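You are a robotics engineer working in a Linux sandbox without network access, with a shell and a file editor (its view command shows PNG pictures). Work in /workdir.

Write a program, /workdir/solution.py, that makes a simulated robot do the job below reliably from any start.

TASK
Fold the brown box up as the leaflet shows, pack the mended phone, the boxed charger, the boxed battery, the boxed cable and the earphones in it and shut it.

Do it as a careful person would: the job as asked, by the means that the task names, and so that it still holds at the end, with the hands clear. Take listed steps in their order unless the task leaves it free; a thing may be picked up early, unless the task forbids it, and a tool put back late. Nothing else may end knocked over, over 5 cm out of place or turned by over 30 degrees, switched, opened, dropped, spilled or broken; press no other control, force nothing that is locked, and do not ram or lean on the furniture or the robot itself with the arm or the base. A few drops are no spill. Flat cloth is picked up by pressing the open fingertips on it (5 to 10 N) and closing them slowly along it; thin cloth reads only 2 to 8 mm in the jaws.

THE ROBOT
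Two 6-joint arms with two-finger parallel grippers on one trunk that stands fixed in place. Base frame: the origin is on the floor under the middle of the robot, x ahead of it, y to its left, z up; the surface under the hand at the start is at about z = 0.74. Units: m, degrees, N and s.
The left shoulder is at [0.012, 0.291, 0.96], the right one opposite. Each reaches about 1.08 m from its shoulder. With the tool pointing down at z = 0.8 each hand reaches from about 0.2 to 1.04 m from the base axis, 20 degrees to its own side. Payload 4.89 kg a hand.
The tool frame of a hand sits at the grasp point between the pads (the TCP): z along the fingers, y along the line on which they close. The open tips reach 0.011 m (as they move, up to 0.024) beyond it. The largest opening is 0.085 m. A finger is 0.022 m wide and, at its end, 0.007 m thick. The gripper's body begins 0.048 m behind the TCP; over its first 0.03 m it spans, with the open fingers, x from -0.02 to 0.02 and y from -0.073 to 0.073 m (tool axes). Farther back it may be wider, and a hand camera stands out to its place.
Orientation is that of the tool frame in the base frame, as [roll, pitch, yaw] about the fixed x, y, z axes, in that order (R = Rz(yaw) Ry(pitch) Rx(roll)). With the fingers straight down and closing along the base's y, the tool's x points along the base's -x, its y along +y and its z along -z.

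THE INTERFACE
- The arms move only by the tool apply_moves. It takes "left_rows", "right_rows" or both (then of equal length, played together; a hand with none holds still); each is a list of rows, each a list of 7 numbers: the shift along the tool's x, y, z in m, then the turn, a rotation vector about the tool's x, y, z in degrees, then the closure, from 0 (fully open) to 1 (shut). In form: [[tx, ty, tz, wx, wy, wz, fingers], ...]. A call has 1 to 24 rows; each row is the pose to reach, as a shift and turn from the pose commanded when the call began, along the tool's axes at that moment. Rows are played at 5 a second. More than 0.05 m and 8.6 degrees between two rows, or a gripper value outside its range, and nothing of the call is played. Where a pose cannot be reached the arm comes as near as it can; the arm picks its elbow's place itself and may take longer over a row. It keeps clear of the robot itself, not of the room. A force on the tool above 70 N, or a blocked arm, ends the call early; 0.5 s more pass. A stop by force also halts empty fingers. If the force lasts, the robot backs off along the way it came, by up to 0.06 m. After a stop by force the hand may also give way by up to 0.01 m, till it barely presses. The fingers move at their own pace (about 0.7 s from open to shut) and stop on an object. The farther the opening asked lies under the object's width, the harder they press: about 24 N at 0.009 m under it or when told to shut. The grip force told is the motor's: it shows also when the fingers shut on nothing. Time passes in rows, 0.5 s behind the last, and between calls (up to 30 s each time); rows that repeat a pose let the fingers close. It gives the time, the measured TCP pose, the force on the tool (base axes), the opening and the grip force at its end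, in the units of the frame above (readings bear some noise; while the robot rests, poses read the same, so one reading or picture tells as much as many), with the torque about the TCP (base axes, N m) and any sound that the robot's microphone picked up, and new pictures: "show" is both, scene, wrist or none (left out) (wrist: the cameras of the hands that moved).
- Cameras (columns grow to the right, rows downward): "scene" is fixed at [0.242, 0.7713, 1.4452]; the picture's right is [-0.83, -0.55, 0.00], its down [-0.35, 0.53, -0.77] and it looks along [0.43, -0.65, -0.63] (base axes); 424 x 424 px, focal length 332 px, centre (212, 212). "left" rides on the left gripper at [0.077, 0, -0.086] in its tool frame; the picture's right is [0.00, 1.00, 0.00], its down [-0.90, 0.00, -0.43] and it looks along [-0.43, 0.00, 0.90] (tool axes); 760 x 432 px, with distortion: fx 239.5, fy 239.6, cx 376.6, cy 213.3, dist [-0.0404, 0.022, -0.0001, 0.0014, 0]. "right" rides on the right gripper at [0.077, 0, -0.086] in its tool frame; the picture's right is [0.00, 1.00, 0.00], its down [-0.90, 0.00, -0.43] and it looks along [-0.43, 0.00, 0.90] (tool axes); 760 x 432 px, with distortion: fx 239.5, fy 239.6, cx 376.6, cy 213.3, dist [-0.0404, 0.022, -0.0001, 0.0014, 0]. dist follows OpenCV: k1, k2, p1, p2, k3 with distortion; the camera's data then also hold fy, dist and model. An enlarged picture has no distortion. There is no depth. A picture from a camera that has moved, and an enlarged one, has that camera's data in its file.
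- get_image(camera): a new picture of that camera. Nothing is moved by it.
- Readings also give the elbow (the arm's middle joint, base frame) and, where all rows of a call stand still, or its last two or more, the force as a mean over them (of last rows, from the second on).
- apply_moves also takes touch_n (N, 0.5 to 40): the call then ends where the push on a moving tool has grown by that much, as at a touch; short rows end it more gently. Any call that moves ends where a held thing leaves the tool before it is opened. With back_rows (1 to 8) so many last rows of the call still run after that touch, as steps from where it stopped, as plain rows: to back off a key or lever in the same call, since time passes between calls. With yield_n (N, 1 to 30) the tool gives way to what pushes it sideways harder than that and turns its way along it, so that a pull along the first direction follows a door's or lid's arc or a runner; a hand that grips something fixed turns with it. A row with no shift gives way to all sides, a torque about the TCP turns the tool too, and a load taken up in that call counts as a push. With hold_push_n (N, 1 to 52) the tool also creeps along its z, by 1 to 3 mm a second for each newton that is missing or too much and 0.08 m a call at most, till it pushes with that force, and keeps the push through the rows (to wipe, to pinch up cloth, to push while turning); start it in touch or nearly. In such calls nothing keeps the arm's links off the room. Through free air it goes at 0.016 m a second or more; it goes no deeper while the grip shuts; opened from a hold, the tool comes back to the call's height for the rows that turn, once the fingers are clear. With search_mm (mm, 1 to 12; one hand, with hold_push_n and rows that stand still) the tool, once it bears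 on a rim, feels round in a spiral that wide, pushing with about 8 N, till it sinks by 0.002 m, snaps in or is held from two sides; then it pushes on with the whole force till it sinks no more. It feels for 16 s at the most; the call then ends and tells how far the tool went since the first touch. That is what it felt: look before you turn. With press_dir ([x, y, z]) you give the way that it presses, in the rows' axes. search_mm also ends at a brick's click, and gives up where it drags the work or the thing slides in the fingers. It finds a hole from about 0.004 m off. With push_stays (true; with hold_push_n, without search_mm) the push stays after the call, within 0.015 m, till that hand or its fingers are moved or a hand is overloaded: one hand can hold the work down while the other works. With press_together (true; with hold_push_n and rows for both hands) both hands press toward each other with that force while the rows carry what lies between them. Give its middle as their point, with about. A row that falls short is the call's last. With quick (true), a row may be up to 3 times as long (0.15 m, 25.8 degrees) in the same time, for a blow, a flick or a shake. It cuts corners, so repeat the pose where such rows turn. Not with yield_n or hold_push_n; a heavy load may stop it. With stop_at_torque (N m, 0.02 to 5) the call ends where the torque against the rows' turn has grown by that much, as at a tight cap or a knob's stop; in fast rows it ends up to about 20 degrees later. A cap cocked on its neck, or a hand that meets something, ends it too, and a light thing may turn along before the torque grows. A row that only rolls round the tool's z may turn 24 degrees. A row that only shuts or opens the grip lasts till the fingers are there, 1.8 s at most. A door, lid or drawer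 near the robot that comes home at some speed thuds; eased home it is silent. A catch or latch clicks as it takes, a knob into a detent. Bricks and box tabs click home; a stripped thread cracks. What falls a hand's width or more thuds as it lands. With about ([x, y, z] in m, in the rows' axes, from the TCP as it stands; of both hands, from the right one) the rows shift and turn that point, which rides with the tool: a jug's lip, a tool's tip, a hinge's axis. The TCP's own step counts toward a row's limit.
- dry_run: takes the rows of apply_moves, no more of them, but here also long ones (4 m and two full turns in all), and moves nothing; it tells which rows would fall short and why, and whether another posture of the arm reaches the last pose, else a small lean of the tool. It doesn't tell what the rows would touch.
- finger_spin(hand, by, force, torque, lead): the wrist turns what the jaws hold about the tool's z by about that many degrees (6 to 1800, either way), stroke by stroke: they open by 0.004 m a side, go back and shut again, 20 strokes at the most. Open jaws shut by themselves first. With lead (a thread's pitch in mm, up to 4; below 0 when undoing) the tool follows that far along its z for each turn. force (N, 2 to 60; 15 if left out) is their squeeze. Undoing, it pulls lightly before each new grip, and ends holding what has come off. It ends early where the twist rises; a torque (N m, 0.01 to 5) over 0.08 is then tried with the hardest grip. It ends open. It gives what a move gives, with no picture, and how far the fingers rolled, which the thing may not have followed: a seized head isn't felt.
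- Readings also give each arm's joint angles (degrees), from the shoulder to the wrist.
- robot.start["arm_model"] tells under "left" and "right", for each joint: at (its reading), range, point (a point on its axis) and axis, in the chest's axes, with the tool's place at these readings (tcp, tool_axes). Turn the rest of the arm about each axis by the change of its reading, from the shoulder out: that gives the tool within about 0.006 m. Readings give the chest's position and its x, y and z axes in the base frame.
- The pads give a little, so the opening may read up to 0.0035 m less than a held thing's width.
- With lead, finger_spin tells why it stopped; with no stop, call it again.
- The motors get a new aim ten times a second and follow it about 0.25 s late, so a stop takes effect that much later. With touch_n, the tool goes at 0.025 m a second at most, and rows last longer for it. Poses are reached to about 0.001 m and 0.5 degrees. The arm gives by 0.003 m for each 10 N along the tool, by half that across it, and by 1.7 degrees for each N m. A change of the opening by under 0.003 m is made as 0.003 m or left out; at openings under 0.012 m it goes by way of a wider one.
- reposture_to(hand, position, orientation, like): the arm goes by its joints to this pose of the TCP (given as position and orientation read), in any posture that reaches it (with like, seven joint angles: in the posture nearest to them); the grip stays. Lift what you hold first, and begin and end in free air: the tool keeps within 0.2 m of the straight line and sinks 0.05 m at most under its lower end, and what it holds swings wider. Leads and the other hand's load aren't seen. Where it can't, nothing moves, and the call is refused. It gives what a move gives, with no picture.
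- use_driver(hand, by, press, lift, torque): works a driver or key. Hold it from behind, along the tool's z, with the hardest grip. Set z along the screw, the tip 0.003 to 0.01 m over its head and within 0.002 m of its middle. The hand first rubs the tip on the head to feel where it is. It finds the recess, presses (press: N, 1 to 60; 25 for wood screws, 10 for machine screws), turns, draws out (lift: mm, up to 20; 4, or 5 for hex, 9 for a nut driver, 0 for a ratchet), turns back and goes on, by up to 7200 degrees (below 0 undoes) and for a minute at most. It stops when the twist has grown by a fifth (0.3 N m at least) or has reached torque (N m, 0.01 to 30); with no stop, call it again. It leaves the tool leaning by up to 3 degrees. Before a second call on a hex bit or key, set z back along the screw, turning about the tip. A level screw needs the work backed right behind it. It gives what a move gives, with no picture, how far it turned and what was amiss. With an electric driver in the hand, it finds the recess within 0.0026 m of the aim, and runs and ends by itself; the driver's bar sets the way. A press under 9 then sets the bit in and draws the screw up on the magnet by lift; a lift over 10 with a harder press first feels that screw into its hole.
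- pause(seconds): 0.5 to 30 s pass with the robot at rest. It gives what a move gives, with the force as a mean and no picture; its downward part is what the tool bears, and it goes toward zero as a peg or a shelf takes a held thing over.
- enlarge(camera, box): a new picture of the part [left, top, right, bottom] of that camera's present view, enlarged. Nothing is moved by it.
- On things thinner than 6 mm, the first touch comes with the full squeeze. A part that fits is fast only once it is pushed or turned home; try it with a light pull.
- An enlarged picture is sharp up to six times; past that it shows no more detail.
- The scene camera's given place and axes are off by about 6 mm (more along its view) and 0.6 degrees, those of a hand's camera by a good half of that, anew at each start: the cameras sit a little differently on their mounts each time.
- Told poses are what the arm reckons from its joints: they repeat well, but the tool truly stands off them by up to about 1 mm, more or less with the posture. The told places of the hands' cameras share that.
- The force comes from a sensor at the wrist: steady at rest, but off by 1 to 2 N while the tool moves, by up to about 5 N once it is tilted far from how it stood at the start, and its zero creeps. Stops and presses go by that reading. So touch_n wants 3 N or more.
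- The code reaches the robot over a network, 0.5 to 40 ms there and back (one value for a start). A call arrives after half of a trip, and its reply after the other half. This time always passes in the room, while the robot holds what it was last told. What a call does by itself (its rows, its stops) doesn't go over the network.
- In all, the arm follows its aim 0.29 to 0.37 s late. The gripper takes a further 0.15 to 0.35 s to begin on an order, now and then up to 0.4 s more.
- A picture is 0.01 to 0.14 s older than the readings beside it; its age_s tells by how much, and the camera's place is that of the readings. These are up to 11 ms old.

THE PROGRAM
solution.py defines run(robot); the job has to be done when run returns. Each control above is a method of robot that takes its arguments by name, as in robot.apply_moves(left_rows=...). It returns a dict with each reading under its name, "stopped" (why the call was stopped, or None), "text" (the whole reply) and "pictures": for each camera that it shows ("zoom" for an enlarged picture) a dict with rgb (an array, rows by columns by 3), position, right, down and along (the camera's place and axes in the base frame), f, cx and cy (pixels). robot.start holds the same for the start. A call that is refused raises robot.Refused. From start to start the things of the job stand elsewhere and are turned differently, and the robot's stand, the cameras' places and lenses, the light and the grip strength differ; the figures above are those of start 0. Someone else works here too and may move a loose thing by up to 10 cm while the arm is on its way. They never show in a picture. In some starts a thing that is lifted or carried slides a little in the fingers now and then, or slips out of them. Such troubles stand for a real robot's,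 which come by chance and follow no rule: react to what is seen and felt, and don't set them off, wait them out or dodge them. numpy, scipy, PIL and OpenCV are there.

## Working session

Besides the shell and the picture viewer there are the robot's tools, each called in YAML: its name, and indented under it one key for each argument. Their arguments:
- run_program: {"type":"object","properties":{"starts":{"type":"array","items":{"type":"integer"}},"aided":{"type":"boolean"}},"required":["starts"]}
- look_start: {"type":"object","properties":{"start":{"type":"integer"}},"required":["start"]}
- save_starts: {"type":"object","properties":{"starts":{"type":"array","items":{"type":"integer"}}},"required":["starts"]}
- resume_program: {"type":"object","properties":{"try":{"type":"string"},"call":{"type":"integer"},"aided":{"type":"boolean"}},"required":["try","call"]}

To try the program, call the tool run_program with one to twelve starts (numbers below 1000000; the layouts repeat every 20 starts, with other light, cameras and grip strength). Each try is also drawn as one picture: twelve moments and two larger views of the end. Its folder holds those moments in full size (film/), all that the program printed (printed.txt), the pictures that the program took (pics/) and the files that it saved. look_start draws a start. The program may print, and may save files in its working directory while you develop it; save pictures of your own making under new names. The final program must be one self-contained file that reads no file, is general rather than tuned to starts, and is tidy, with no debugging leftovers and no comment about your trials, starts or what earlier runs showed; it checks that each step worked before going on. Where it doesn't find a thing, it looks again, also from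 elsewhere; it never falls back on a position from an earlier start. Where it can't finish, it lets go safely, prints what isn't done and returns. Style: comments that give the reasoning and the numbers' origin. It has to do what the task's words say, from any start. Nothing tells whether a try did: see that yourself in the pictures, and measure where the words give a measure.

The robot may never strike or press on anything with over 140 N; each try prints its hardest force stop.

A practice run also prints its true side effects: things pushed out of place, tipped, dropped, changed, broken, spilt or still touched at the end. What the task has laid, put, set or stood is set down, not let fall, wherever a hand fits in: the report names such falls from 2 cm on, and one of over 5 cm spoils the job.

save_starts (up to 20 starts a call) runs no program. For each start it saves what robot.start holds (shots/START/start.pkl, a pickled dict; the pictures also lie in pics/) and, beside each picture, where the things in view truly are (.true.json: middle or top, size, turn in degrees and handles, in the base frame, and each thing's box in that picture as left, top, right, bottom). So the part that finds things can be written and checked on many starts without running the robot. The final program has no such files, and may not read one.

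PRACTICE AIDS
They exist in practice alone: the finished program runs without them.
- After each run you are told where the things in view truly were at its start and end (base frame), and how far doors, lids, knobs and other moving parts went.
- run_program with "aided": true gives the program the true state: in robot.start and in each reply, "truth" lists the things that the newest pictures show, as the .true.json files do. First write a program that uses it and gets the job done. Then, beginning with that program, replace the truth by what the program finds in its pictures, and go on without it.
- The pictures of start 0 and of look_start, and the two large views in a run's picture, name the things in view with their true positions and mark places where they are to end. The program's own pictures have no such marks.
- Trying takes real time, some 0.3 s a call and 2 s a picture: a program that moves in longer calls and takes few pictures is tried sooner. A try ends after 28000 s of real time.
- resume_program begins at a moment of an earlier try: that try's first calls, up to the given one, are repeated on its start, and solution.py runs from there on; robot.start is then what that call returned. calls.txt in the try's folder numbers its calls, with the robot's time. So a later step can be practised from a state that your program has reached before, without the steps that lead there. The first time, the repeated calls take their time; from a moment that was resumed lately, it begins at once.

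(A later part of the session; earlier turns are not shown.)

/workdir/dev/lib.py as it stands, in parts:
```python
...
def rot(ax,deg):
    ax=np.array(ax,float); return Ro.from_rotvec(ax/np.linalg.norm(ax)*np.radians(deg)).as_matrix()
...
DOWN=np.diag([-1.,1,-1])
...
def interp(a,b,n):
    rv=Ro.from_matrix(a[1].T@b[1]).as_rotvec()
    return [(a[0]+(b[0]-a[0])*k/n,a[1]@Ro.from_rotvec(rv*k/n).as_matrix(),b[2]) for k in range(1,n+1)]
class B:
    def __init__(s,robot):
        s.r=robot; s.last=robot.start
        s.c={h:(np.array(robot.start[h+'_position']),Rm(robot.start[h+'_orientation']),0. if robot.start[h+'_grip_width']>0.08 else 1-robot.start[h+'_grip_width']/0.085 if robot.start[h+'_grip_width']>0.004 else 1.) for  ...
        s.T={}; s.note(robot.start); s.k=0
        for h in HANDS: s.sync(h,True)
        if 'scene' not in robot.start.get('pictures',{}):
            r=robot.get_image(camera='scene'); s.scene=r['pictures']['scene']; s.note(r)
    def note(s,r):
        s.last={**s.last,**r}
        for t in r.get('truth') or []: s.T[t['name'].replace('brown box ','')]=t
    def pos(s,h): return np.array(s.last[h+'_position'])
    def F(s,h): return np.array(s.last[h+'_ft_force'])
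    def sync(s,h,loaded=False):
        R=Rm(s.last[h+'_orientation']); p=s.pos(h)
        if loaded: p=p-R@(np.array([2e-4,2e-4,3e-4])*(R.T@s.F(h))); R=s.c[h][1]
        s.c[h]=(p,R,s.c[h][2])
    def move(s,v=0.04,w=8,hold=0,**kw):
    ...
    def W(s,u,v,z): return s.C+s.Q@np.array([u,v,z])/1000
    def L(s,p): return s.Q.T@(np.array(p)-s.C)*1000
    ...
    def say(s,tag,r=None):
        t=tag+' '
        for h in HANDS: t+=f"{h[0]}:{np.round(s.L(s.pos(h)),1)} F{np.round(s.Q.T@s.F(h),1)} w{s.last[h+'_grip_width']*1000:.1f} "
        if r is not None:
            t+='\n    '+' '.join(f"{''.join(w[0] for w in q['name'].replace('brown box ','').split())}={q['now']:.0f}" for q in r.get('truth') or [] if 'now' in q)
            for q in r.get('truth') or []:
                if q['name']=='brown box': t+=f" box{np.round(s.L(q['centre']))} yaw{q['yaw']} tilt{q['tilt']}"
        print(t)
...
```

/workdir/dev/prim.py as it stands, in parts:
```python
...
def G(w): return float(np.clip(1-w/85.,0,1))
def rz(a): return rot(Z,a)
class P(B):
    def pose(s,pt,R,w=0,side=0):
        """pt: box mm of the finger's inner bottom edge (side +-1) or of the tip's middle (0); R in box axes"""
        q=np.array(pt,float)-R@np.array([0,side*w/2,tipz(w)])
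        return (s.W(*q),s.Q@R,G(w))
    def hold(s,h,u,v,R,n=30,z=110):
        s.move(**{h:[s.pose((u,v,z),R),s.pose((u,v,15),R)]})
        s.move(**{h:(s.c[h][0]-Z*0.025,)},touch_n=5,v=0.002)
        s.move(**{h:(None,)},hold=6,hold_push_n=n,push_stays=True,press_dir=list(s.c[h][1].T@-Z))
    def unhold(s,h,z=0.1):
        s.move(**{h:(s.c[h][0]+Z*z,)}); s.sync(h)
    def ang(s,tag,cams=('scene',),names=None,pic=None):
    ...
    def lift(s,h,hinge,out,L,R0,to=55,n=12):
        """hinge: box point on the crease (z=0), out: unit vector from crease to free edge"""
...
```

```bash
cd /workdir && sed -n 85,137p runs/023_start12/calls.txt; python3 - <<'E'
import pickle
s=pickle.load(open('shots/12/start.pkl','rb'))
print(s.keys()); print(s['text'][:3000]); print(s['arm_model'])
E
```

```text
85 196.2 s enlarge
86 196.2 s get_image
87 197.7 s apply_moves
88 197.7 s enlarge
89 197.7 s get_image
90 199.2 s apply_moves
91 199.2 s enlarge
92 199.2 s get_image
93 204.7 s pause
94 208.0 s apply_moves
95 208.0 s enlarge
96 208.1 s get_image
97 208.2 s get_image
98 210.0 s apply_moves
99 213.5 s apply_moves
100 213.5 s enlarge
101 213.5 s get_image
102 215.0 s apply_moves
103 215.0 s enlarge
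104 215.0 s get_image
105 216.5 s apply_moves
106 216.5 s enlarge
107 216.6 s get_image
108 217.8 s apply_moves
109 217.8 s enlarge
110 217.9 s get_image
111 219.1 s apply_moves
112 219.2 s enlarge
113 219.2 s get_image
114 221.1 s apply_moves
115 221.1 s enlarge
116 221.1 s get_image
117 222.4 s apply_moves
118 222.4 s enlarge
119 222.4 s get_image
120 225.2 s apply_moves
121 225.2 s enlarge
122 225.2 s get_image
123 227.1 s apply_moves
124 227.1 s enlarge
125 227.1 s get_image
126 229.0 s apply_moves
127 229.0 s enlarge
128 229.0 s get_image
129 231.3 s apply_moves
130 231.3 s enlarge
131 231.4 s get_image
132 233.1 s apply_moves
133 233.1 s enlarge
134 233.1 s get_image
135 234.4 s apply_moves
136 234.4 s enlarge
137 234.5 s get_image
dict_keys(['stopped', 'text', 't', 'left_position', 'left_orientation', 'left_ft_force', 'left_wrist_torque', 'left_grip_width', 'left_grip_force', 'left_joint angles', 'left_elbow', 'right_position', 'right_orientation', 'right_ft_force', 'right_wrist_torque', 'right_grip_width', 'right_grip_force', 'right_joint angles', 'right_elbow', 'chest position', 'chest axes', 'pictures', 'arm_model'])
t: 0.0
left_position: [0.5555, 0.0757, 1.0323]
left_orientation: [179.9, 0.1, 180.0]
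left_ft_force: [0.0, 0.0, 0.0]
left_wrist_torque: [0.0, 0.0, 0.0]
left_grip_width: 0.0851
left_grip_force: 0.1
left_joint angles: [22.0, 14.8, 0.0, 89.5, 104.3, 90.1, 22.0]
left_elbow: [0.1581, 0.3731, 1.3711]
right_position: [0.4242, -0.3655, 1.0586]
right_orientation: [179.9, -0.1, -179.9]
right_ft_force: [0.0, 0.0, 0.0]
right_wrist_torque: [0.0, 0.0, 0.0]
right_grip_width: 0.0851
right_grip_force: 0.1
right_joint angles: [-12.9, -19.9, 0.0, 118.5, 98.6, 89.9, -13.0]
right_elbow: [-0.079, -0.381, 1.3601]
chest position: [0.0, -0.0001, 0.9601]
chest axes: [[1.0, 0.0, 0.0], [0.0, 1.0, 0.0], [0.0, 0.0, 1.0]]
{'left': {'at': [21.99, 14.76, 0.0, 89.52, 104.32, 90.09, 21.96], 'range': [[-170.0, 170.0], [-95.0, 112.0], [0.0, 0.0], [2.0, 164.0], [-66.0, 273.0], [-170.0, 170.0], [-175.0, 175.0]], 'point': [[0.06, 0.42, 0.0], [0.0083, 0.292, 0.0], [0.0083, 0.292, 0.0], [0.1578, 0.373, 0.411], [0.51, 0.2308, 0.3143], [0.4625, 0.113, 0.3143], [0.5553, 0.0757, 0.2143]], 'axis': [[0.0, 0.0, -1.0], [0.3744, 0.9273, 0.0], [0.0, 0.0, 0.0], [0.3744, 0.9273, 0.0], [-0.3744, -0.9273, 0.0], [0.9273, -0.3744, 0.0006], [-0.0012, -0.0012, 1.0]], 'slides': [False, False, False, False, False, False, False], 'tcp': [0.5555, 0.0759, 0.0723], 'tool_axes': [[-1.0, 0.0004, -0.0012], [0.0004, 1.0, 0.0012], [0.0012, 0.0012, -1.0]]}, 'right': {'at': [-12.88, -19.87, 0.0, 118.51, 98.57, 89.95, -13.03], 'range': [[-170.0, 170.0], [-95.0, 112.0], [0.0, 0.0], [2.0, 164.0], [-66.0, 273.0], [-170.0, 170.0], [-175.0, 175.0]], 'point': [[0.06, -0.42, 0.0], [0.0908, -0.2855, 0.0], [0.0908, -0.2855, 0.0], [-0.0792, -0.381, 0.3997], [0.2985, -0.4674, 0.3408], [0.3269, -0.3436, 0.3408], [0.4242, -0.3658, 0.2407]], 'axis': [[0.0, 0.0, 1.0], [0.223, 0.9748, 0.0], [0.0, 0.0, 0.0], [0.223, 0.9748, 0.0], [-0.223, -0.9748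, 0.0], [-0.9748, 0.223, 0.0012], [-0.001, 0.0012, -1.0]], 'slides': [False, False, False, False, False, False, False], 'tcp': [0.4241, -0.3656, 0.0986], 'tool_axes': [[-1.0, -0.0025, 0.001], [-0.0025, 1.0, 0.0012], [-0.001, 0.0012, -1.0]]}}
```

View /workdir/pics/leaflet2.png

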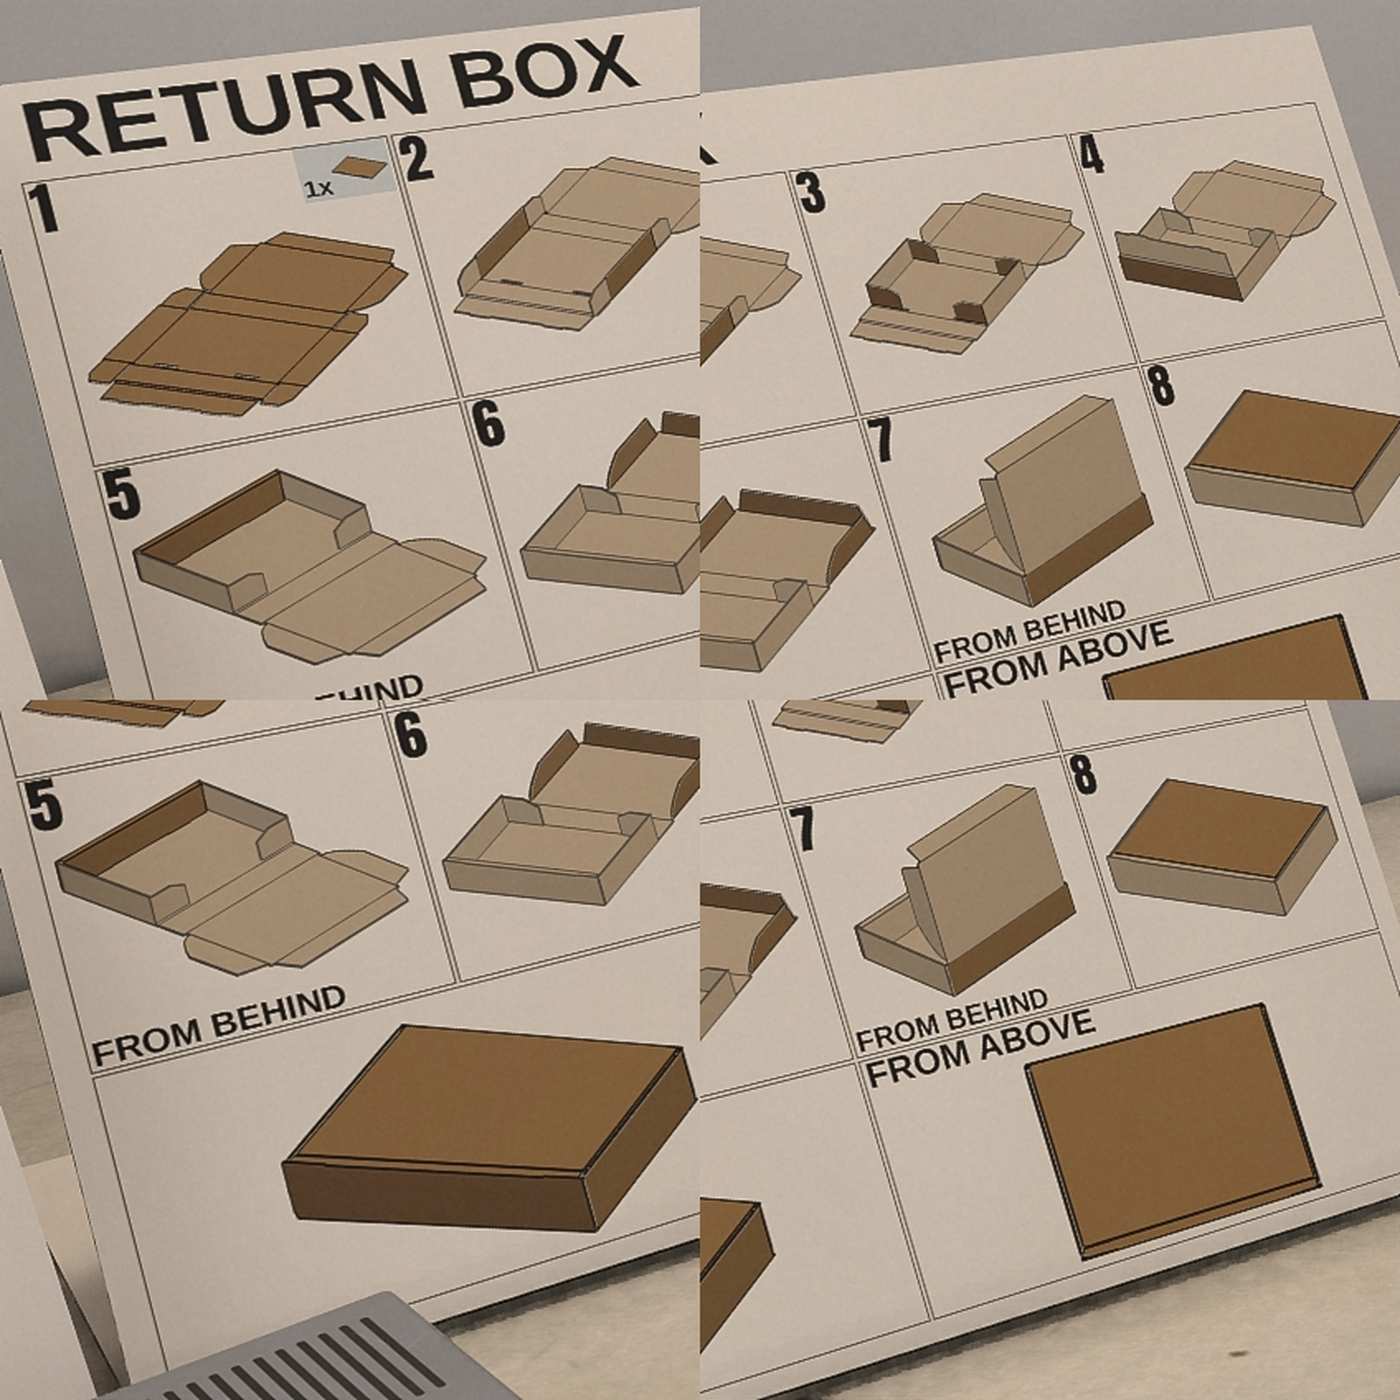

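```bash
cd /workdir && python3 - <<'E'
s=open('dev/lib.py').read()
s=s.replace("""        s.last={**s.last,**r}
""","""        s.last={**s.last,**r}
        if s.k!=None:
            for k in r:
                if 'sound' in k or 'hear' in k: print('SOUND',k,r[k])
            for l in r.get('text','').split('\\n'):
                if ('click' in l or 'thud' in l or 'crack' in l) and 'sound' not in r: print('TXT',l[:200])
""")
s=s.replace("s.T={}; s.note(robot.start); s.k=0","s.T={}; s.k=0; s.note(robot.start)")
open('dev/lib.py','w').write(s)
E
cat > dev/e3.py <<'E'
def run(robot):
    b=P(robot); b.C=np.array([0.604,-0.017,0.74]); b.Q=rz(2.7)
    h='right'; out=-X
    R0=rz(90)@DOWN
    side=np.sign(R0[:,1]@out)
    def A(t,pic=None): b.ang(f'{t} {np.round(b.L(b.pos(h)))} {np.round(b.Q.T@b.F(h),1)} w{b.last[h+"_grip_width"]*1000:.1f}',[h],['fw','wt','iw','ls','rs'],pic)
    def q(u,z,w=30,R=R0): return b.pose((u,0,z),R,w,-side)   # inner finger's pad edge
    for w in (22,16,14,12,10,8):
        r=b.move(right=q(-84+w+(1 if w<10 else 0),15,w),v=0.002,hold=4); A(f'w{w}')
    print(r['text'][:900])
    b.move(right=q(-60,15,40),hold=4); A('open')
    b.move(right=q(-60,100,40)); A('up')
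    b.move(right=b.pose((-78,0,70),R0),hold=3)
    b.move(right=b.pose((-78,0,40),R0),touch_n=5,v=0.003); A('touch')
    for n in (10,20,30):
        b.move(right=(None,),hold=6,hold_push_n=n); A(f'press{n}')
    b.move(right=b.pose((-78,0,100),R0)); A('up','b')
E
cat dev/lib.py dev/prim.py dev/e3.py > solution.py
```

```text
(no output)
```

resume_program:
  try: "023_start12"
  call: 117
  aided: true

```text
start 12: the program ran to its end; ended at 248 s after 28 calls; force stops 1, the hardest at 70 N; side effects: parcel is still touched; picture: runs/024_start12/film.png
truly, at the start (base frame, m): brown box middle [0.599, -0.018, 0.741], turned -88.0 degrees; mended phone middle [0.53, -0.305, 0.754], turned -103.0 degrees; brown box inside top [0.601, -0.018, 0.743], turned -88.0 degrees; boxed charger middle [0.623, -0.305, 0.758], turned -110.0 degrees; boxed battery middle [0.595, -0.406, 0.754], turned -101.0 degrees; boxed cable middle [0.71, -0.329, 0.755], turned -104.0 degrees; earphones middle [0.682, -0.43, 0.755], turned -112.0 degrees; brown box left side middle [0.593, 0.116, 0.741], turned to 0.0 degrees (shut 90.0, open 0.0); brown box left front ear middle [0.487, 0.112, 0.741], turned to 0.0 degrees (shut 90.0, open 0.0); brown box front wall middle [0.495, -0.022, 0.741], turned to -0.0 degrees (shut 90.0, open 0.0); brown box wall top middle [0.469, -0.023, 0.741], turned to -0.0 degrees (shut 90.0, open 0.0); brown box left back ear middle [0.697, 0.121, 0.741], turned to 0.0 degrees (shut 90.0, open 0.0); brown box inner wall middle [0.444, -0.024, 0.741], turned to -0.0 degrees (shut 90.0, open 0.0); brown box back wall middle [0.703, -0.013, 0.741], turned to -0.0 degrees (shut 90.0, open 0.0); small black mat middle [0.613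, -0.359, 0.743], turned -106.0 degrees; brown box right side middle [0.605, -0.152, 0.741], turned to 0.0 degrees (shut 90.0, open 0.0)
truly, at the end (base frame, m): brown box middle [0.605, -0.017, 0.742], turned -87.0 degrees; mended phone middle [0.53, -0.305, 0.754], turned -103.0 degrees; brown box inside top [0.606, -0.017, 0.743], turned -87.0 degrees; boxed charger middle [0.623, -0.305, 0.758], turned -110.0 degrees; boxed battery middle [0.595, -0.406, 0.754], turned -101.0 degrees; boxed cable middle [0.71, -0.329, 0.755], turned -104.0 degrees; earphones middle [0.682, -0.43, 0.755], turned -112.0 degrees; brown box left side middle [0.599, 0.094, 0.764], turned to 90.1 degrees (shut 90.0, open 0.0); brown box left back ear middle [0.681, 0.073, 0.764], turned to 85.3 degrees (shut 90.0, open 0.0); brown box wall top middle [0.526, -0.021, 0.786], turned to 92.0 degrees (shut 90.0, open 0.0); brown box front wall middle [0.523, -0.021, 0.764], turned to 89.4 degrees (shut 90.0, open 0.0); brown box inner wall middle [0.53, -0.021, 0.764], turned to 87.1 degrees (shut 90.0, open 0.0); brown box back wall middle [0.709, -0.012, 0.741], turned to -0.0 degrees (shut 90.0, open 0.0); brown box left front ear middle [0.522, 0.062, 0.764], turned to 89.6 degrees (shut 90.0, open 0.0); brown box right front ear middle [0.53, -0.104, 0.764], turned to 89.6 degrees (shut 90.0, open 0.0); brown box right back ear middle [0.688, -0.099, 0.764], turned to 87.3 degrees (shut 90.0, open 0.0)
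truly, parts that move: brown box left side turns from 90 (shut) to 0 (open) degrees: 0 at the start, 0 to 90.1 on the way, 90.1 at the end; brown box left front ear turns from 90 (shut) to 0 (open) degrees: 0 at the start, 0 to 90.1 on the way, 89.6 at the end; brown box front wall turns from 90 (shut) to 0 (open) degrees: -0 at the start, -0 to 90.6 on the way, 89.4 at the end; brown box wall top turns from 90 (shut) to 0 (open) degrees: -0 at the start, -0 to 98.6 on the way, 92 at the end; brown box left back ear turns from 90 (shut) to 0 (open) degrees: 0 at the start, 0 to 85.4 on the way, 85.3 at the end; brown box inner wall turns from 90 (shut) to 0 (open) degrees: -0 at the start, -0 to 106.4 on the way, 87.1 at the end; brown box back wall turns from 90 (shut) to 0 (open) degrees: -0 at the start, -0 to -0 on the way, -0 at the end; brown box right side turns from 90 (shut) to 0 (open) degrees: 0 at the start, 0 to 90.1 on the way, 90.1 at the end
STOP stopped in row 7 (right hand): the held thing left the tool; the commanded pose is now the
w22 [-73.   0.  38.] [0.9 0.1 2.1] w32.4 wt=94.6 iw=54.2 fw=88.2 ls=90.1 rs=90.1
w16 [-76.   0.  39.] [-0.2  0.5  1.6] w18.9 wt=84.9 iw=79.1 fw=88.5 ls=90.1 rs=90.1
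w14 [-76.   0.  39.] [ 2.6 -0.2  0.9] w17.7 wt=81.8 iw=83.9 fw=88.5 ls=90.1 rs=90.1
w12 [-77.   0.  39.] [ 1.9 -0.2  1.6] w15.2 wt=75.4 iw=94.5 fw=88.8 ls=90.1 rs=90.1
w10 [-78.   0.  39.] [ 2.9 -0.4  1.4] w14.0 wt=72.5 iw=99.7 fw=89.1 ls=90.1 rs=90.1
STOP stopped in row 1 (left hand): the force on the tool passed its limit at 70 N (the readings
w8 [-79.   0.  39.] [-0.3 -0.6 -0.1] w9.7 wt=73.8 iw=106.4 fw=89.8 ls=90.1 rs=90.1
t: 233.6
left_position: [0.63, 0.0486, 0.7693]
left_orientation: [179.6, 25.4, 92.3]
left_ft_force: [0.0, 1.4, 3.2]
left_mean force: [0.15, 0.17, 31.03]
left_wrist_torque: [-0.1, 0.2, -0.11]
left_grip_width: 0.0
left_grip_force: 35.5
left_joint angles: [13.0, 39.9, 0.0, 102.7, 150.2, 65.7, -73.0]
left_elbow: [0.3241, 0.3521, 1.2861]
right_position: [0.5249, -0.0207, 0.7789]
right_orientation: [-179.7, -0.2, -87.0]
right_ft_force: [-0.3, -0.6, -0.1]
right_mean force: [2.72, -0.2, 1.63]
right_wrist_torque: [0.08, 0.06, 0.03]
right_grip_width: 0.0097
right_grip_force: 6.1
right_joint angles: [28.2, 33.8, 0.0, 104.5, 138.5, 90.3, -64.8]
right_elbow: [0.265, -0.3018, 1.313]
right joints allow a turn about the tool's z of: [240.0, -110.0]
chest position: [-0.0, 0.0002, 0.96]
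chest axes: [[1.0, 0.0, 0.0001], [0.0, 1.0, 0.0], [-0.0001, 0.0, 1.0]]
stops so far: 1, the hardest at 70 N
stopped in r
open [-80.  -0.  36.] [-0.1 -0.4 -0.1] w39.6 wt=78.3 iw=100.6 fw=89.5 ls=90.1 rs=90.1
up [-80.   0. 121.] [ 0.1 -0.6 -1. ] w39.6 ls=90.1 wt=78.8 iw=100.1 fw=89.5
SOUND heard click, click
TXT heard: click, click
touch [-78.   0.  72.] [-0.6 -0.1  1.5] w0.0 wt=81.0 iw=98.0 fw=89.4 ls=90.1 rs=90.1
press10 [-77.   0.  72.] [-2.  -1.5 11.5] w0.0 wt=81.0 iw=98.0 fw=90.5 ls=90.1 rs=90.1
press20 [-77.   0.  71.] [-2.7 -3.5 20.8] w0.0 wt=86.6 iw=92.4 fw=90.6 ls=90.1 rs=90.1
press30 [-77.   0.  70.] [-4.9 -4.4 29.4] w0.0 wt=91.9 iw=87.1 fw=90.6 ls=90.1 rs=90.1
up [-80.  -1. 119.] [-0.4 -0.4 -0.8] w0.0 ls=90.1 wt=92.0 fw=89.4 iw=87.1
```

```bash
cd /workdir && sed -i "s/if ('click' in l or 'thud' in l or 'crack' in l) and 'sound' not in r: print('TXT',l\[:200\])/pass/" dev/lib.py && cat >> dev/prim.py <<'E'
    def fold(s,h,hinge,out,L,R0,n=14,name=None,wait=7):
        hinge=np.array(hinge,float); out=np.array(out,float)
        R,side=s.lift(h,hinge,out,L,R0,to=35,n=n); s.ang('lift',[h],[name])
        def pt(d,z): return s.pose(hinge+out*d+Z*z,R,85,side)
        s.move(**{h:[pt(L+9,L*0.55)]},v=0.01); s.sync(h); s.ang('rel',[h],[name])
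        way=[pt(L+9,2)]
        top=L*0.62
        for a in np.radians(np.arange(12,81,6)): way.append(pt(L*np.cos(a)+1.5*np.sin(a)-1.5,max(2,min(L*np.sin(a)-8,top))))
        way+=[pt(-L*0.44,top),pt(-L*0.73,top*0.86),pt(-L*0.78,L*0.2)]
        s.move(**{h:way},v=0.008,hold=1); s.r.pause(seconds=wait); s.say('peak'); s.ang('peak',[h],[name])
        s.move(**{h:[pt(-L*0.67,L*0.67),pt(20,L*0.78),pt(20,70)]},v=0.012); s.sync(h); s.ang('rest',[h],[name])
    def reframe(s):
        s.ang('box',['scene'],['box']); b=s.T['brown box']; s.C=np.array(b['centre'][:2]+[0.74]); s.Q=rz(b['yaw']+90)
E
cat > dev/e4.py <<'E'
def run(robot):
    b=P(robot); b.C=np.array([0.605,-0.017,0.74]); b.Q=rz(2.8)
    RL=rot(X,-25)@rz(-90)@DOWN; RR=rot(X,25)@rz(90)@DOWN
    R0=rz(90)@DOWN
    b.unhold('left'); b.move(left=b.pose((60,150,150),RL))
    b.move(right=[b.pose((-78,0,90),R0,40),b.pose((-78,0,22),R0,40)])
    b.move(right=(None,None,G(7)),hold=4); b.say('grip')
    p=b.c['right'][0]+[-0.065,0,0]
    b.move(right=(p,),v=0.02); b.say('drag')
    b.move(right=(None,None,G(40)),hold=3); b.move(right=(p+Z*0.1,)); b.reframe()
    b.hold('left',200,60,RL)
    b.fold('right',(212,-107,0),-Y,35,DOWN,name='lrw')
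    b.ang('all',['right','scene'],pic='a')
E
cat dev/lib.py dev/prim.py dev/e4.py > solution.py; tail -1 runs/024_start12/calls.txt
```

```text
145 247.9 s get_image
```

resume_program:
  try: "024_start12"
  call: 145
  aided: true

```text
start 12: the program ran to its end; ended at 296 s after 26 calls; force stops 1, the hardest at 70 N; side effects: parcel lid is still touched; picture: runs/025_start12/film.png
truly, at the start (base frame, m): brown box middle [0.599, -0.018, 0.741], turned -88.0 degrees; mended phone middle [0.53, -0.305, 0.754], turned -103.0 degrees; brown box inside top [0.601, -0.018, 0.743], turned -88.0 degrees; boxed charger middle [0.623, -0.305, 0.758], turned -110.0 degrees; boxed battery middle [0.595, -0.406, 0.754], turned -101.0 degrees; boxed cable middle [0.71, -0.329, 0.755], turned -104.0 degrees; earphones middle [0.682, -0.43, 0.755], turned -112.0 degrees; brown box left side middle [0.593, 0.116, 0.741], turned to 0.0 degrees (shut 90.0, open 0.0); brown box left front ear middle [0.487, 0.112, 0.741], turned to 0.0 degrees (shut 90.0, open 0.0); brown box front wall middle [0.495, -0.022, 0.741], turned to -0.0 degrees (shut 90.0, open 0.0); brown box wall top middle [0.469, -0.023, 0.741], turned to -0.0 degrees (shut 90.0, open 0.0); brown box left back ear middle [0.697, 0.121, 0.741], turned to 0.0 degrees (shut 90.0, open 0.0); brown box inner wall middle [0.444, -0.024, 0.741], turned to -0.0 degrees (shut 90.0, open 0.0); brown box back wall middle [0.703, -0.013, 0.741], turned to -0.0 degrees (shut 90.0, open 0.0); small black mat middle [0.613, -0.359, 0.743], turned -106.0 degrees; brown box right side middle [0.605, -0.152, 0.741], turned to 0.0 degrees (shut 90.0, open 0.0)
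truly, at the end (base frame, m): brown box middle [0.542, -0.017, 0.742], turned -88.0 degrees; mended phone middle [0.53, -0.305, 0.754], turned -103.0 degrees; brown box inside top [0.544, -0.016, 0.743], turned -88.0 degrees; boxed charger middle [0.623, -0.305, 0.758], turned -110.0 degrees; boxed battery middle [0.595, -0.406, 0.754], turned -101.0 degrees; boxed cable middle [0.71, -0.329, 0.755], turned -104.0 degrees; earphones middle [0.682, -0.43, 0.755], turned -112.0 degrees; brown box left lid wing middle [0.743, 0.116, 0.742], turned to 0.1 degrees (shut 90.0, open 0.0); brown box right lid wing middle [0.753, -0.112, 0.759], turned to 97.1 degrees (shut 90.0, open 0.0); brown box lid middle [0.745, -0.008, 0.741], turned to 0.1 degrees (shut 90.0, open 0.0); brown box back wall middle [0.646, -0.012, 0.742], turned to -0.1 degrees (shut 90.0, open 0.0); brown box left back ear middle [0.619, 0.073, 0.764], turned to 85.3 degrees (shut 90.0, open 0.0); brown box lid flap middle [0.84, -0.004, 0.741], turned to 0.0 degrees (shut 90.0, open 0.0); brown box left side middle [0.537, 0.095, 0.764], turned to 90.1 degrees (shut 90.0, open 0.0); brown box right side middle [0.547, -0.128, 0.764], turned to 90.1 degrees (shut 90.0, open 0.0); brown box inner wall middle [0.468, -0.02, 0.764], turned to 88.2 degrees (shut 90.0, open 0.0)
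truly, parts that move: brown box left side turns from 90 (shut) to 0 (open) degrees: 0 at the start, 0 to 90.1 on the way, 90.1 at the end; brown box left front ear turns from 90 (shut) to 0 (open) degrees: 0 at the start, 0 to 0 on the way, 0 at the end; brown box front wall turns from 90 (shut) to 0 (open) degrees: -0 at the start, -0 to 90.6 on the way, 89.4 at the end; brown box wall top turns from 90 (shut) to 0 (open) degrees: -0 at the start, -0 to 97.7 on the way, 90.9 at the end; brown box left back ear turns from 90 (shut) to 0 (open) degrees: 0 at the start, 0 to 85.4 on the way, 85.3 at the end; brown box inner wall turns from 90 (shut) to 0 (open) degrees: -0 at the start, -0 to 106.4 on the way, 88.2 at the end; brown box back wall turns from 90 (shut) to 0 (open) degrees: -0 at the start, -0.2 to -0 on the way, -0.1 at the end; brown box right side turns from 90 (shut) to 0 (open) degrees: 0 at the start, 0 to 90.1 on the way, 90.1 at the end
grip l:[ 60.6 160.2 171. ] F[0.9 0.5 0. ] w0.0 r:[-78.1  -0.2  43.8] F[-0.5 -0.1 -0.1] w9.7 
drag l:[ 60.6 160.2 171. ] F[ 1.   0.6 -0.1] w0.0 r:[-142.8    3.    43.9] F[ 0.5 -0.1 -0.2] w9.7 
box box=([-64.0, 2.0, 2.0], -88.0, 0)
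lift 
rel 
peak l:[201.1  70.7  28.7] F[-4.9  4.6 29. ] w0.0 r:[212.8 -37.9  21.3] F[-0.6 -1.2  5.3] w85.6 
peak 
rest 
all box=([1.0, 1.0, 2.0], -88.0, 0) rlw=97.1 lbe=85.3 ls=90.1 rs=90.1 iw=88.2
```

```bash
cd /workdir && cat > dev/e5.py <<'E'
def run(robot):
    b=P(robot); b.C=np.array([0.542,-0.017,0.74]); b.Q=rz(2.3)
    RL=rot(X,-25)@rz(-90)@DOWN; RR=rot(X,25)@rz(90)@DOWN
    b.unhold('left'); b.move(left=b.pose((200,200,150),DOWN,85))
    b.hold('right',200,-40,RR,z=80)
    b.fold('left',(212,107,0),Y,35,DOWN,name='llw')
    b.unhold('right'); b.move(right=b.pose((220,-150,150),rz(90)@DOWN,85))
    b.hold('left',225,55,RL,z=80); b.reframe()
    b.fold('right',(280.3,-20,0),X,36.7,rz(90)@DOWN,name='lf',n=16)
    b.unhold('left')
    b.ang('all',['right','scene'],pic='a')
E
cat dev/lib.py dev/prim.py dev/e5.py > solution.py; tail -1 runs/025_start12/calls.txt
```

```text
171 296.0 s enlarge
```

resume_program:
  try: "025_start12"
  call: 171
  aided: true

```text
start 12: the program ran to its end; ended at 378 s after 39 calls; force stops 0; side effects: none; picture: runs/026_start12/film.png
truly, at the start (base frame, m): brown box middle [0.599, -0.018, 0.741], turned -88.0 degrees; mended phone middle [0.53, -0.305, 0.754], turned -103.0 degrees; brown box inside top [0.601, -0.018, 0.743], turned -88.0 degrees; boxed charger middle [0.623, -0.305, 0.758], turned -110.0 degrees; boxed battery middle [0.595, -0.406, 0.754], turned -101.0 degrees; boxed cable middle [0.71, -0.329, 0.755], turned -104.0 degrees; earphones middle [0.682, -0.43, 0.755], turned -112.0 degrees; brown box left side middle [0.593, 0.116, 0.741], turned to 0.0 degrees (shut 90.0, open 0.0); brown box left front ear middle [0.487, 0.112, 0.741], turned to 0.0 degrees (shut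 90.0, open 0.0); brown box front wall middle [0.495, -0.022, 0.741], turned to -0.0 degrees (shut 90.0, open 0.0); brown box wall top middle [0.469, -0.023, 0.741], turned to -0.0 degrees (shut 90.0, open 0.0); brown box left back ear middle [0.697, 0.121, 0.741], turned to 0.0 degrees (shut 90.0, open 0.0); brown box inner wall middle [0.444, -0.024, 0.741], turned to -0.0 degrees (shut 90.0, open 0.0); brown box back wall middle [0.703, -0.013, 0.741], turned to -0.0 degrees (shut 90.0, open 0.0); small black mat middle [0.613, -0.359, 0.743], turned -106.0 degrees; brown box right side middle [0.605, -0.152, 0.741], turned to 0.0 degrees (shut 90.0, open 0.0)
truly, at the end (base frame, m): brown box middle [0.541, -0.013, 0.742], turned -89.0 degrees; mended phone middle [0.53, -0.305, 0.754], turned -103.0 degrees; brown box inside top [0.543, -0.013, 0.743], turned -89.0 degrees; boxed charger middle [0.623, -0.305, 0.758], turned -110.0 degrees; boxed battery middle [0.595, -0.406, 0.754], turned -101.0 degrees; boxed cable middle [0.71, -0.329, 0.755], turned -104.0 degrees; earphones middle [0.682, -0.43, 0.755], turned -112.0 degrees; brown box lid flap middle [0.838, -0.006, 0.746], turned to 14.7 degrees (shut 90.0, open 0.0); brown box lid middle [0.744, -0.008, 0.741], turned to 0.0 degrees (shut 90.0, open 0.0); brown box left lid wing middle [0.745, 0.095, 0.758], turned to 100.9 degrees (shut 90.0, open 0.0); brown box right lid wing middle [0.749, -0.113, 0.759], turned to 97.1 degrees (shut 90.0, open 0.0); brown box left back ear middle [0.619, 0.075, 0.764], turned to 85.3 degrees (shut 90.0, open 0.0); brown box back wall middle [0.645, -0.011, 0.742], turned to -0.0 degrees (shut 90.0, open 0.0); brown box right back ear middle [0.622, -0.097,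 0.764], turned to 87.2 degrees (shut 90.0, open 0.0); brown box left side middle [0.538, 0.098, 0.764], turned to 90.1 degrees (shut 90.0, open 0.0); brown box right side middle [0.543, -0.125, 0.764], turned to 90.1 degrees (shut 90.0, open 0.0)
truly, parts that move: brown box left side turns from 90 (shut) to 0 (open) degrees: 0 at the start, 0 to 90.1 on the way, 90.1 at the end; brown box left front ear turns from 90 (shut) to 0 (open) degrees: 0 at the start, 0 to 0 on the way, 0 at the end; brown box front wall turns from 90 (shut) to 0 (open) degrees: -0 at the start, -0 to 89.5 on the way, 89.4 at the end; brown box wall top turns from 90 (shut) to 0 (open) degrees: -0 at the start, -0 to 92 on the way, 90.9 at the end; brown box left back ear turns from 90 (shut) to 0 (open) degrees: 0 at the start, 0 to 85.3 on the way, 85.3 at the end; brown box inner wall turns from 90 (shut) to 0 (open) degrees: -0 at the start, -0 to 88.6 on the way, 88.2 at the end; brown box back wall turns from 90 (shut) to 0 (open) degrees: -0 at the start, -0.2 to -0 on the way, -0 at the end; brown box right side turns from 90 (shut) to 0 (open) degrees: 0 at the start, 0 to 90.1 on the way, 90.1 at the end
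SHORT left 0.0065 []
lift llw=36.0
rel llw=13.1
peak l:[212.1  37.6  21.3] F[1.9 0.8 5.2] w85.6 r:[200.9 -51.   28. ] F[-6.6 -4.1 29.4] w0.0 
peak llw=170.0
rest llw=100.9
SHORT right 0.007 []
box box=([1.0, -1.0, 2.0], -88.0, 0)
lift lf=38.8
rel lf=14.7
peak l:[223.3  66.2  28.5] F[-9.9  2.2 30.2] w0.0 r:[210.3 -19.6  19. ] F[-0.3 -0.4 -0.1] w85.1 
peak lf=14.7
rest lf=14.7
SHORT left 0.0063 []
all box=([-2.0, 5.0, 2.0], -89.0, 0) lf=14.7 llw=100.9 rlw=97.1 lbe=85.3 rbe=87.2 ls=90.1 rs=90.1
```

```bash
cd /workdir && cat >> dev/prim.py <<'E'
    def over(s,h,hinge,out,L,R0,name=None,wait=7,a0=14):
        hinge=np.array(hinge,float); out=np.array(out,float)
        side=np.sign(R0[:,1]@out); R=rot(np.cross(Z,out),3)@R0
        def pt(d,z): return s.pose(hinge+out*d+Z*z,R,85,side)
        s.move(**{h:[pt(L+9,60),pt(L+9,4.5)]})
        r=s.move(**{h:pt(L-8,4.5)},v=0.002,touch_n=3)
        tip=s.L(s.pos(h))+R@np.array([0,side*42.5,9.6]); d=(tip-hinge)@out; print('touch',r['stopped'] is not None,d)
        hinge=hinge+out*(d-L*np.cos(np.radians(a0))-0.4)
        way=[]; top=L*0.62
        for a in np.radians(np.arange(a0,81,6)): way.append(pt(L*np.cos(a)+1.5*np.sin(a)-1.5,max(4.5,min(L*(np.sin(a)-np.sin(np.radians(a0)))+4.5-3*np.sin(a),top))))
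        way+=[pt(-L*0.44,top),pt(-L*0.73,top*0.86),pt(-L*0.78,L*0.2)]
        s.move(**{h:way},v=0.008,hold=1); s.r.pause(seconds=wait); s.say('peak'); s.ang('peak',[h],[name])
        s.move(**{h:[pt(-L*0.67,L*0.67),pt(20,L*0.78),pt(20,70)]},v=0.012); s.sync(h); s.ang('rest',[h],[name])
E
cat > dev/e6.py <<'E'
def run(robot):
    b=P(robot); b.reframe()
    RL=rot(X,-25)@rz(-90)@DOWN; RR=rot(X,25)@rz(90)@DOWN
    b.hold('left',225,55,RL,z=80); b.reframe()
    b.over('right',(280.3,-20,0),X,36.7,rz(90)@DOWN,name='lf')
    b.unhold('left')
    b.ang('all',['right','scene'],pic='a')
E
cat dev/lib.py dev/prim.py dev/e6.py > solution.py; tail -1 runs/026_start12/calls.txt
```

```text
210 378.2 s enlarge
```

resume_program:
  try: "026_start12"
  call: 210
  aided: true

```text
start 12: the program crashed; ended at 378 s after 1 calls; force stops 0; side effects: none; picture: runs/027_start12/film.png
truly, at the start (base frame, m): brown box middle [0.599, -0.018, 0.741], turned -88.0 degrees; mended phone middle [0.53, -0.305, 0.754], turned -103.0 degrees; brown box inside top [0.601, -0.018, 0.743], turned -88.0 degrees; boxed charger middle [0.623, -0.305, 0.758], turned -110.0 degrees; boxed battery middle [0.595, -0.406, 0.754], turned -101.0 degrees; boxed cable middle [0.71, -0.329, 0.755], turned -104.0 degrees; earphones middle [0.682, -0.43, 0.755], turned -112.0 degrees; brown box left side middle [0.593, 0.116, 0.741], turned to 0.0 degrees (shut 90.0, open 0.0); brown box left front ear middle [0.487, 0.112, 0.741], turned to 0.0 degrees (shut 90.0, open 0.0); brown box front wall middle [0.495, -0.022, 0.741], turned to -0.0 degrees (shut 90.0, open 0.0); brown box wall top middle [0.469, -0.023, 0.741], turned to -0.0 degrees (shut 90.0, open 0.0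); brown box left back ear middle [0.697, 0.121, 0.741], turned to 0.0 degrees (shut 90.0, open 0.0); brown box inner wall middle [0.444, -0.024, 0.741], turned to -0.0 degrees (shut 90.0, open 0.0); brown box back wall middle [0.703, -0.013, 0.741], turned to -0.0 degrees (shut 90.0, open 0.0); small black mat middle [0.613, -0.359, 0.743], turned -106.0 degrees; brown box right side middle [0.605, -0.152, 0.741], turned to 0.0 degrees (shut 90.0, open 0.0)
truly, at the end (base frame, m): brown box middle [0.541, -0.013, 0.742], turned -89.0 degrees; mended phone middle [0.53, -0.305, 0.754], turned -103.0 degrees; brown box inside top [0.543, -0.013, 0.743], turned -89.0 degrees; boxed charger middle [0.623, -0.305, 0.758], turned -110.0 degrees; boxed battery middle [0.595, -0.406, 0.754], turned -101.0 degrees; boxed cable middle [0.71, -0.329, 0.755], turned -104.0 degrees; earphones middle [0.682, -0.43, 0.755], turned -112.0 degrees; brown box lid flap middle [0.838, -0.006, 0.746], turned to 14.7 degrees (shut 90.0, open 0.0); brown box lid middle [0.744, -0.008, 0.741], turned to 0.0 degrees (shut 90.0, open 0.0); brown box left lid wing middle [0.745, 0.095, 0.758], turned to 100.9 degrees (shut 90.0, open 0.0); brown box right lid wing middle [0.749, -0.113, 0.759], turned to 97.1 degrees (shut 90.0, open 0.0); brown box left back ear middle [0.619, 0.075, 0.764], turned to 85.3 degrees (shut 90.0, open 0.0); brown box back wall middle [0.645, -0.011, 0.742], turned to -0.0 degrees (shut 90.0, open 0.0); brown box right back ear middle [0.622, -0.097, 0.764], turned to 87.2 degrees (shut 90.0, open 0.0); brown box left side middle [0.538, 0.098, 0.764], turned to 90.1 degrees (shut 90.0, open 0.0); brown box right side middle [0.543, -0.125, 0.764], turned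 to 90.1 degrees (shut 90.0, open 0.0)
truly, parts that move: brown box left side turns from 90 (shut) to 0 (open) degrees: 0 at the start, 0 to 90.1 on the way, 90.1 at the end; brown box left front ear turns from 90 (shut) to 0 (open) degrees: 0 at the start, 0 to 0 on the way, 0 at the end; brown box front wall turns from 90 (shut) to 0 (open) degrees: -0 at the start, -0 to -0 on the way, -0 at the end; brown box wall top turns from 90 (shut) to 0 (open) degrees: -0 at the start, -0 to 90.9 on the way, 90.9 at the end; brown box left back ear turns from 90 (shut) to 0 (open) degrees: 0 at the start, 0 to 85.3 on the way, 85.3 at the end; brown box inner wall turns from 90 (shut) to 0 (open) degrees: -0 at the start, -0 to 88.2 on the way, 88.2 at the end; brown box back wall turns from 90 (shut) to 0 (open) degrees: -0 at the start, -0.1 to -0 on the way, -0 at the end; brown box right side turns from 90 (shut) to 0 (open) degrees: 0 at the start, 0 to 90.1 on the way, 90.1 at the end
Traceback (most recent call last):
  File "solution.py", line 179, in run
    b=P(robot); b.reframe()
                ~~~~~~~~~^^
  File "solution.py", line 164, in reframe
    s.ang('box',['scene'],['box']); b=s.T['brown box']; s.C=np.array(b['centre'][:2]+[0.74]); s.Q=rz(b['yaw']+90)
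    ~~~~~^^^^^^^^^^^^^^^^^^^^^^^^^
  File "solution.py", line 108, in ang
    r=s.zoom(pic,(20,0,20),0.25) if c=='scene' else s.look(c,pic and pic+'_'+c)
      ~~~~~~^^^^^^^^^^^^^^^^^^^^
  File "solution.py", line 79, in zoom
    d=s.W(*c)-np.array(p['position']); z=d@np.array(p['along']); u=p['f']*(d@np.array(p['right']))/z+p['cx']; v=p['f']*(d@np.array(p['down']))/z+p['cy']; h=p['f']*half/z
      ~~~^^^^
  File "solution.py", line 71, in W
    def W(s,u,v,z): return s.C+s.Q@np.array([u,v,z])/1000
                           ^^^
AttributeError: 'P' object has no attribute 'C'. Did you mean: 'c'?
```

```bash
cd /workdir && cat > dev/e6.py <<'E'
def run(robot):
    b=P(robot); b.C=np.array([0.541,-0.013,0.74]); b.Q=rz(1.2)
    RL=rot(X,-25)@rz(-90)@DOWN; RR=rot(X,25)@rz(90)@DOWN
    b.hold('left',225,55,RL,z=80); b.reframe()
    b.over('right',(280.3,-20,0),X,36.7,rz(90)@DOWN,name='lf')
    b.unhold('left')
    b.hold('left',-10,60,RL,z=100); b.reframe()
    N=['bw','l','lf','rlw','llw']
    h='right'; hinge=np.array([81.5,-20,0]); out=X; L=200
    R,side=b.lift(h,hinge,out,L,rz(90)@DOWN,to=30,n=5); b.say('lift'); b.ang('lift',['scene',h],N)
    def pt(d,z): return b.pose(hinge+out*d+Z*z,R,85,side)
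    for a1,a2 in ((30,50),(50,70),(70,90)):
        b.move(right=[pt(L*np.cos(a)-1,L*np.sin(a)-np.interp(np.degrees(a),[30,60],[0,15])) for a in np.radians(np.linspace(a1,a2,6)[1:])]); b.say(str(a2)); b.ang('up',['scene',h],N)
    robot.pause(seconds=5)
    b.move(right=[pt(L*np.cos(a)+5,L*np.sin(a)-12) for a in np.radians(np.linspace(90,35,12)[1:])]); b.ang('rest',['scene',h],N,pic='a')
E
cat dev/lib.py dev/prim.py dev/e6.py > solution.py
```

```text
(no output)
```

resume_program:
  try: "026_start12"
  call: 210
  aided: true

```text
start 12: the program ran to its end; ended at 434 s after 36 calls; force stops 0; side effects: parcel is still touched; picture: runs/028_start12/film.png
truly, at the start (base frame, m): brown box middle [0.599, -0.018, 0.741], turned -88.0 degrees; mended phone middle [0.53, -0.305, 0.754], turned -103.0 degrees; brown box inside top [0.601, -0.018, 0.743], turned -88.0 degrees; boxed charger middle [0.623, -0.305, 0.758], turned -110.0 degrees; boxed battery middle [0.595, -0.406, 0.754], turned -101.0 degrees; boxed cable middle [0.71, -0.329, 0.755], turned -104.0 degrees; earphones middle [0.682, -0.43, 0.755], turned -112.0 degrees; brown box left side middle [0.593, 0.116, 0.741], turned to 0.0 degrees (shut 90.0, open 0.0); brown box left front ear middle [0.487, 0.112, 0.741], turned to 0.0 degrees (shut 90.0, open 0.0); brown box front wall middle [0.495, -0.022, 0.741], turned to -0.0 degrees (shut 90.0, open 0.0); brown box wall top middle [0.469, -0.023, 0.741], turned to -0.0 degrees (shut 90.0, open 0.0); brown box left back ear middle [0.697, 0.121, 0.741], turned to 0.0 degrees (shut 90.0, open 0.0); brown box inner wall middle [0.444, -0.024, 0.741], turned to -0.0 degrees (shut 90.0, open 0.0); brown box back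 wall middle [0.703, -0.013, 0.741], turned to -0.0 degrees (shut 90.0, open 0.0); small black mat middle [0.613, -0.359, 0.743], turned -106.0 degrees; brown box right side middle [0.605, -0.152, 0.741], turned to 0.0 degrees (shut 90.0, open 0.0)
truly, at the end (base frame, m): brown box middle [0.541, -0.013, 0.741], turned -89.0 degrees; mended phone middle [0.53, -0.305, 0.754], turned -103.0 degrees; brown box inside top [0.543, -0.013, 0.743], turned -89.0 degrees; boxed charger middle [0.623, -0.305, 0.758], turned -110.0 degrees; boxed battery middle [0.595, -0.406, 0.754], turned -101.0 degrees; boxed cable middle [0.71, -0.329, 0.755], turned -104.0 degrees; earphones middle [0.682, -0.43, 0.755], turned -112.0 degrees; brown box left side middle [0.539, 0.098, 0.764], turned to 90.1 degrees (shut 90.0, open 0.0); brown box left back ear middle [0.62, 0.075, 0.764], turned to 85.3 degrees (shut 90.0, open 0.0); brown box inner wall middle [0.467, -0.015, 0.764], turned to 88.2 degrees (shut 90.0, open 0.0); brown box wall top middle [0.463, -0.015, 0.786], turned to 90.9 degrees (shut 90.0, open 0.0); brown box front wall middle [0.46, -0.015, 0.764], turned to 89.4 degrees (shut 90.0, open 0.0); brown box lid middle [0.745, -0.009, 0.746], turned to -0.4 degrees (shut 90.0, open 0.0); brown box lid flap middle [0.818, -0.007, 0.767], turned to 97.4 degrees (shut 90.0, open 0.0); brown box right lid wing middle [0.749, -0.114, 0.763], turned to 97.1 degrees (shut 90.0, open 0.0); brown box back wall middle [0.646, -0.011, 0.742], turned to 2.5 degrees (shut 90.0, open 0.0)
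truly, parts that move: brown box left side turns from 90 (shut) to 0 (open) degrees: 0 at the start, 0 to 90.1 on the way, 90.1 at the end; brown box left front ear turns from 90 (shut) to 0 (open) degrees: 0 at the start, 0 to 89.6 on the way, 89.6 at the end; brown box front wall turns from 90 (shut) to 0 (open) degrees: -0 at the start, -0 to 89.4 on the way, 89.4 at the end; brown box wall top turns from 90 (shut) to 0 (open) degrees: -0 at the start, -0 to 90.9 on the way, 90.9 at the end; brown box left back ear turns from 90 (shut) to 0 (open) degrees: 0 at the start, 0 to 85.3 on the way, 85.3 at the end; brown box inner wall turns from 90 (shut) to 0 (open) degrees: -0 at the start, -0 to 88.2 on the way, 88.2 at the end; brown box back wall turns from 90 (shut) to 0 (open) degrees: -0 at the start, -0 to 19.3 on the way, 2.5 at the end; brown box right side turns from 90 (shut) to 0 (open) degrees: 0 at the start, 0 to 90.1 on the way, 90.1 at the end
box box=([0.0, 0.0, 2.0], -89.0, 0)
touch True 34.1325047079539
peak l:[225.3  65.7  28.6] F[-7.   2.4 30.1] w0.0 r:[208.6 -20.3  21.8] F[ 0.5 -2.6  3.7] w86.0 
peak lf=164.7
rest lf=97.7
SHORT left 0.0069 []
box box=([0.0, 0.0, 1.0], -89.0, 0)
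lift l:[-9.6 69.7 28.7] F[-5.   1.2 29.9] w0.0 r:[209.8 -20.7 112. ] F[ 1.1  0.2 -1.2] w85.1 
lift lf=97.7 l=13.9 rlw=97.1 bw=19.3
50 l:[-9.6 69.7 28.7] F[-4.7  1.2 29.6] w0.0 r:[167.6 -20.2 155.2] F[ 0.1 -0.6 -0.3] w85.1 
up bw=2.5 l=-0.3 rlw=97.1 lf=97.4
70 l:[-9.6 69.7 28.7] F[-4.5  1.5 29.6] w0.0 r:[107.6 -20.4 185.3] F[ 0.3 -0.1 -0.2] w85.1 
up bw=2.5
90 l:[-9.5 69.7 28.7] F[-4.3  1.  29.1] w0.0 r:[ 38.9 -21.1 197.2] F[-0.2 -0.3 -0.4] w85.1 
up bw=2.5
rest l=-0.4 lf=97.4 rlw=97.1 bw=2.5
```

```bash
cd /workdir && tail -25 runs/028_start12/calls.txt | head -12; cat > dev/e7.py <<'E'
def chain(bw,l,f,r=31):
    a=np.radians([bw,bw+l,bw+l+f]); d=lambda a:np.array([np.cos(a),0,np.sin(a)])
    return np.array([81.5,0,1.5])+45.3*d(a[0])+153.5*d(a[1])+r*d(a[2])
def run(robot):
    b=P(robot); b.C=np.array([0.541,-0.013,0.74]); b.Q=rz(1.2)
    N=['bw','l','lf','rlw','llw','rbe','lbe']
    def q(bw,l,f,w,r=31): return (b.W(*(chain(bw,l,f,r)+[0,-20,0])),b.Q@rot(Y,90-(bw+l+f))@rz(90)@DOWN,G(w))
    b.move(right=[(b.c['right'][0]+Z*0.03,),q(2.5,0,97,40,100),q(2.5,0,97,40)]); b.move(right=q(2.5,0,97,0),hold=4); b.say('grip')
    for a1,a2 in ((2.5,30),(30,60),(60,90)):
        b.move(right=[q(a,0,98,0) for a in np.linspace(a1,a2,6)[1:]]); b.say(str(a2)); b.ang('up',['scene'],N)
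    print(b.last['right_joint angles'])
    robot.pause(seconds=5)
    b.move(right=[q(a,0,98,0) for a in np.linspace(90,55,8)[1:]]); b.say('back')
    b.move(right=q(55,0,98,50),hold=3); b.move(right=q(55,0,98,50,100))
    b.ang('rest',['scene','right'],N,pic='a')
E
cat dev/lib.py dev/prim.py dev/e7.py > solution.py; tail -1 runs/028_start12/calls.txt
```

```text
222 402.0 s get_image
223 403.3 s apply_moves
224 405.7 s apply_moves
225 407.7 s apply_moves
226 409.7 s apply_moves
227 409.7 s enlarge
228 411.0 s apply_moves
229 413.1 s apply_moves
230 416.2 s apply_moves
231 420.4 s apply_moves
232 420.5 s enlarge
233 420.5 s get_image
246 434.2 s get_image
```

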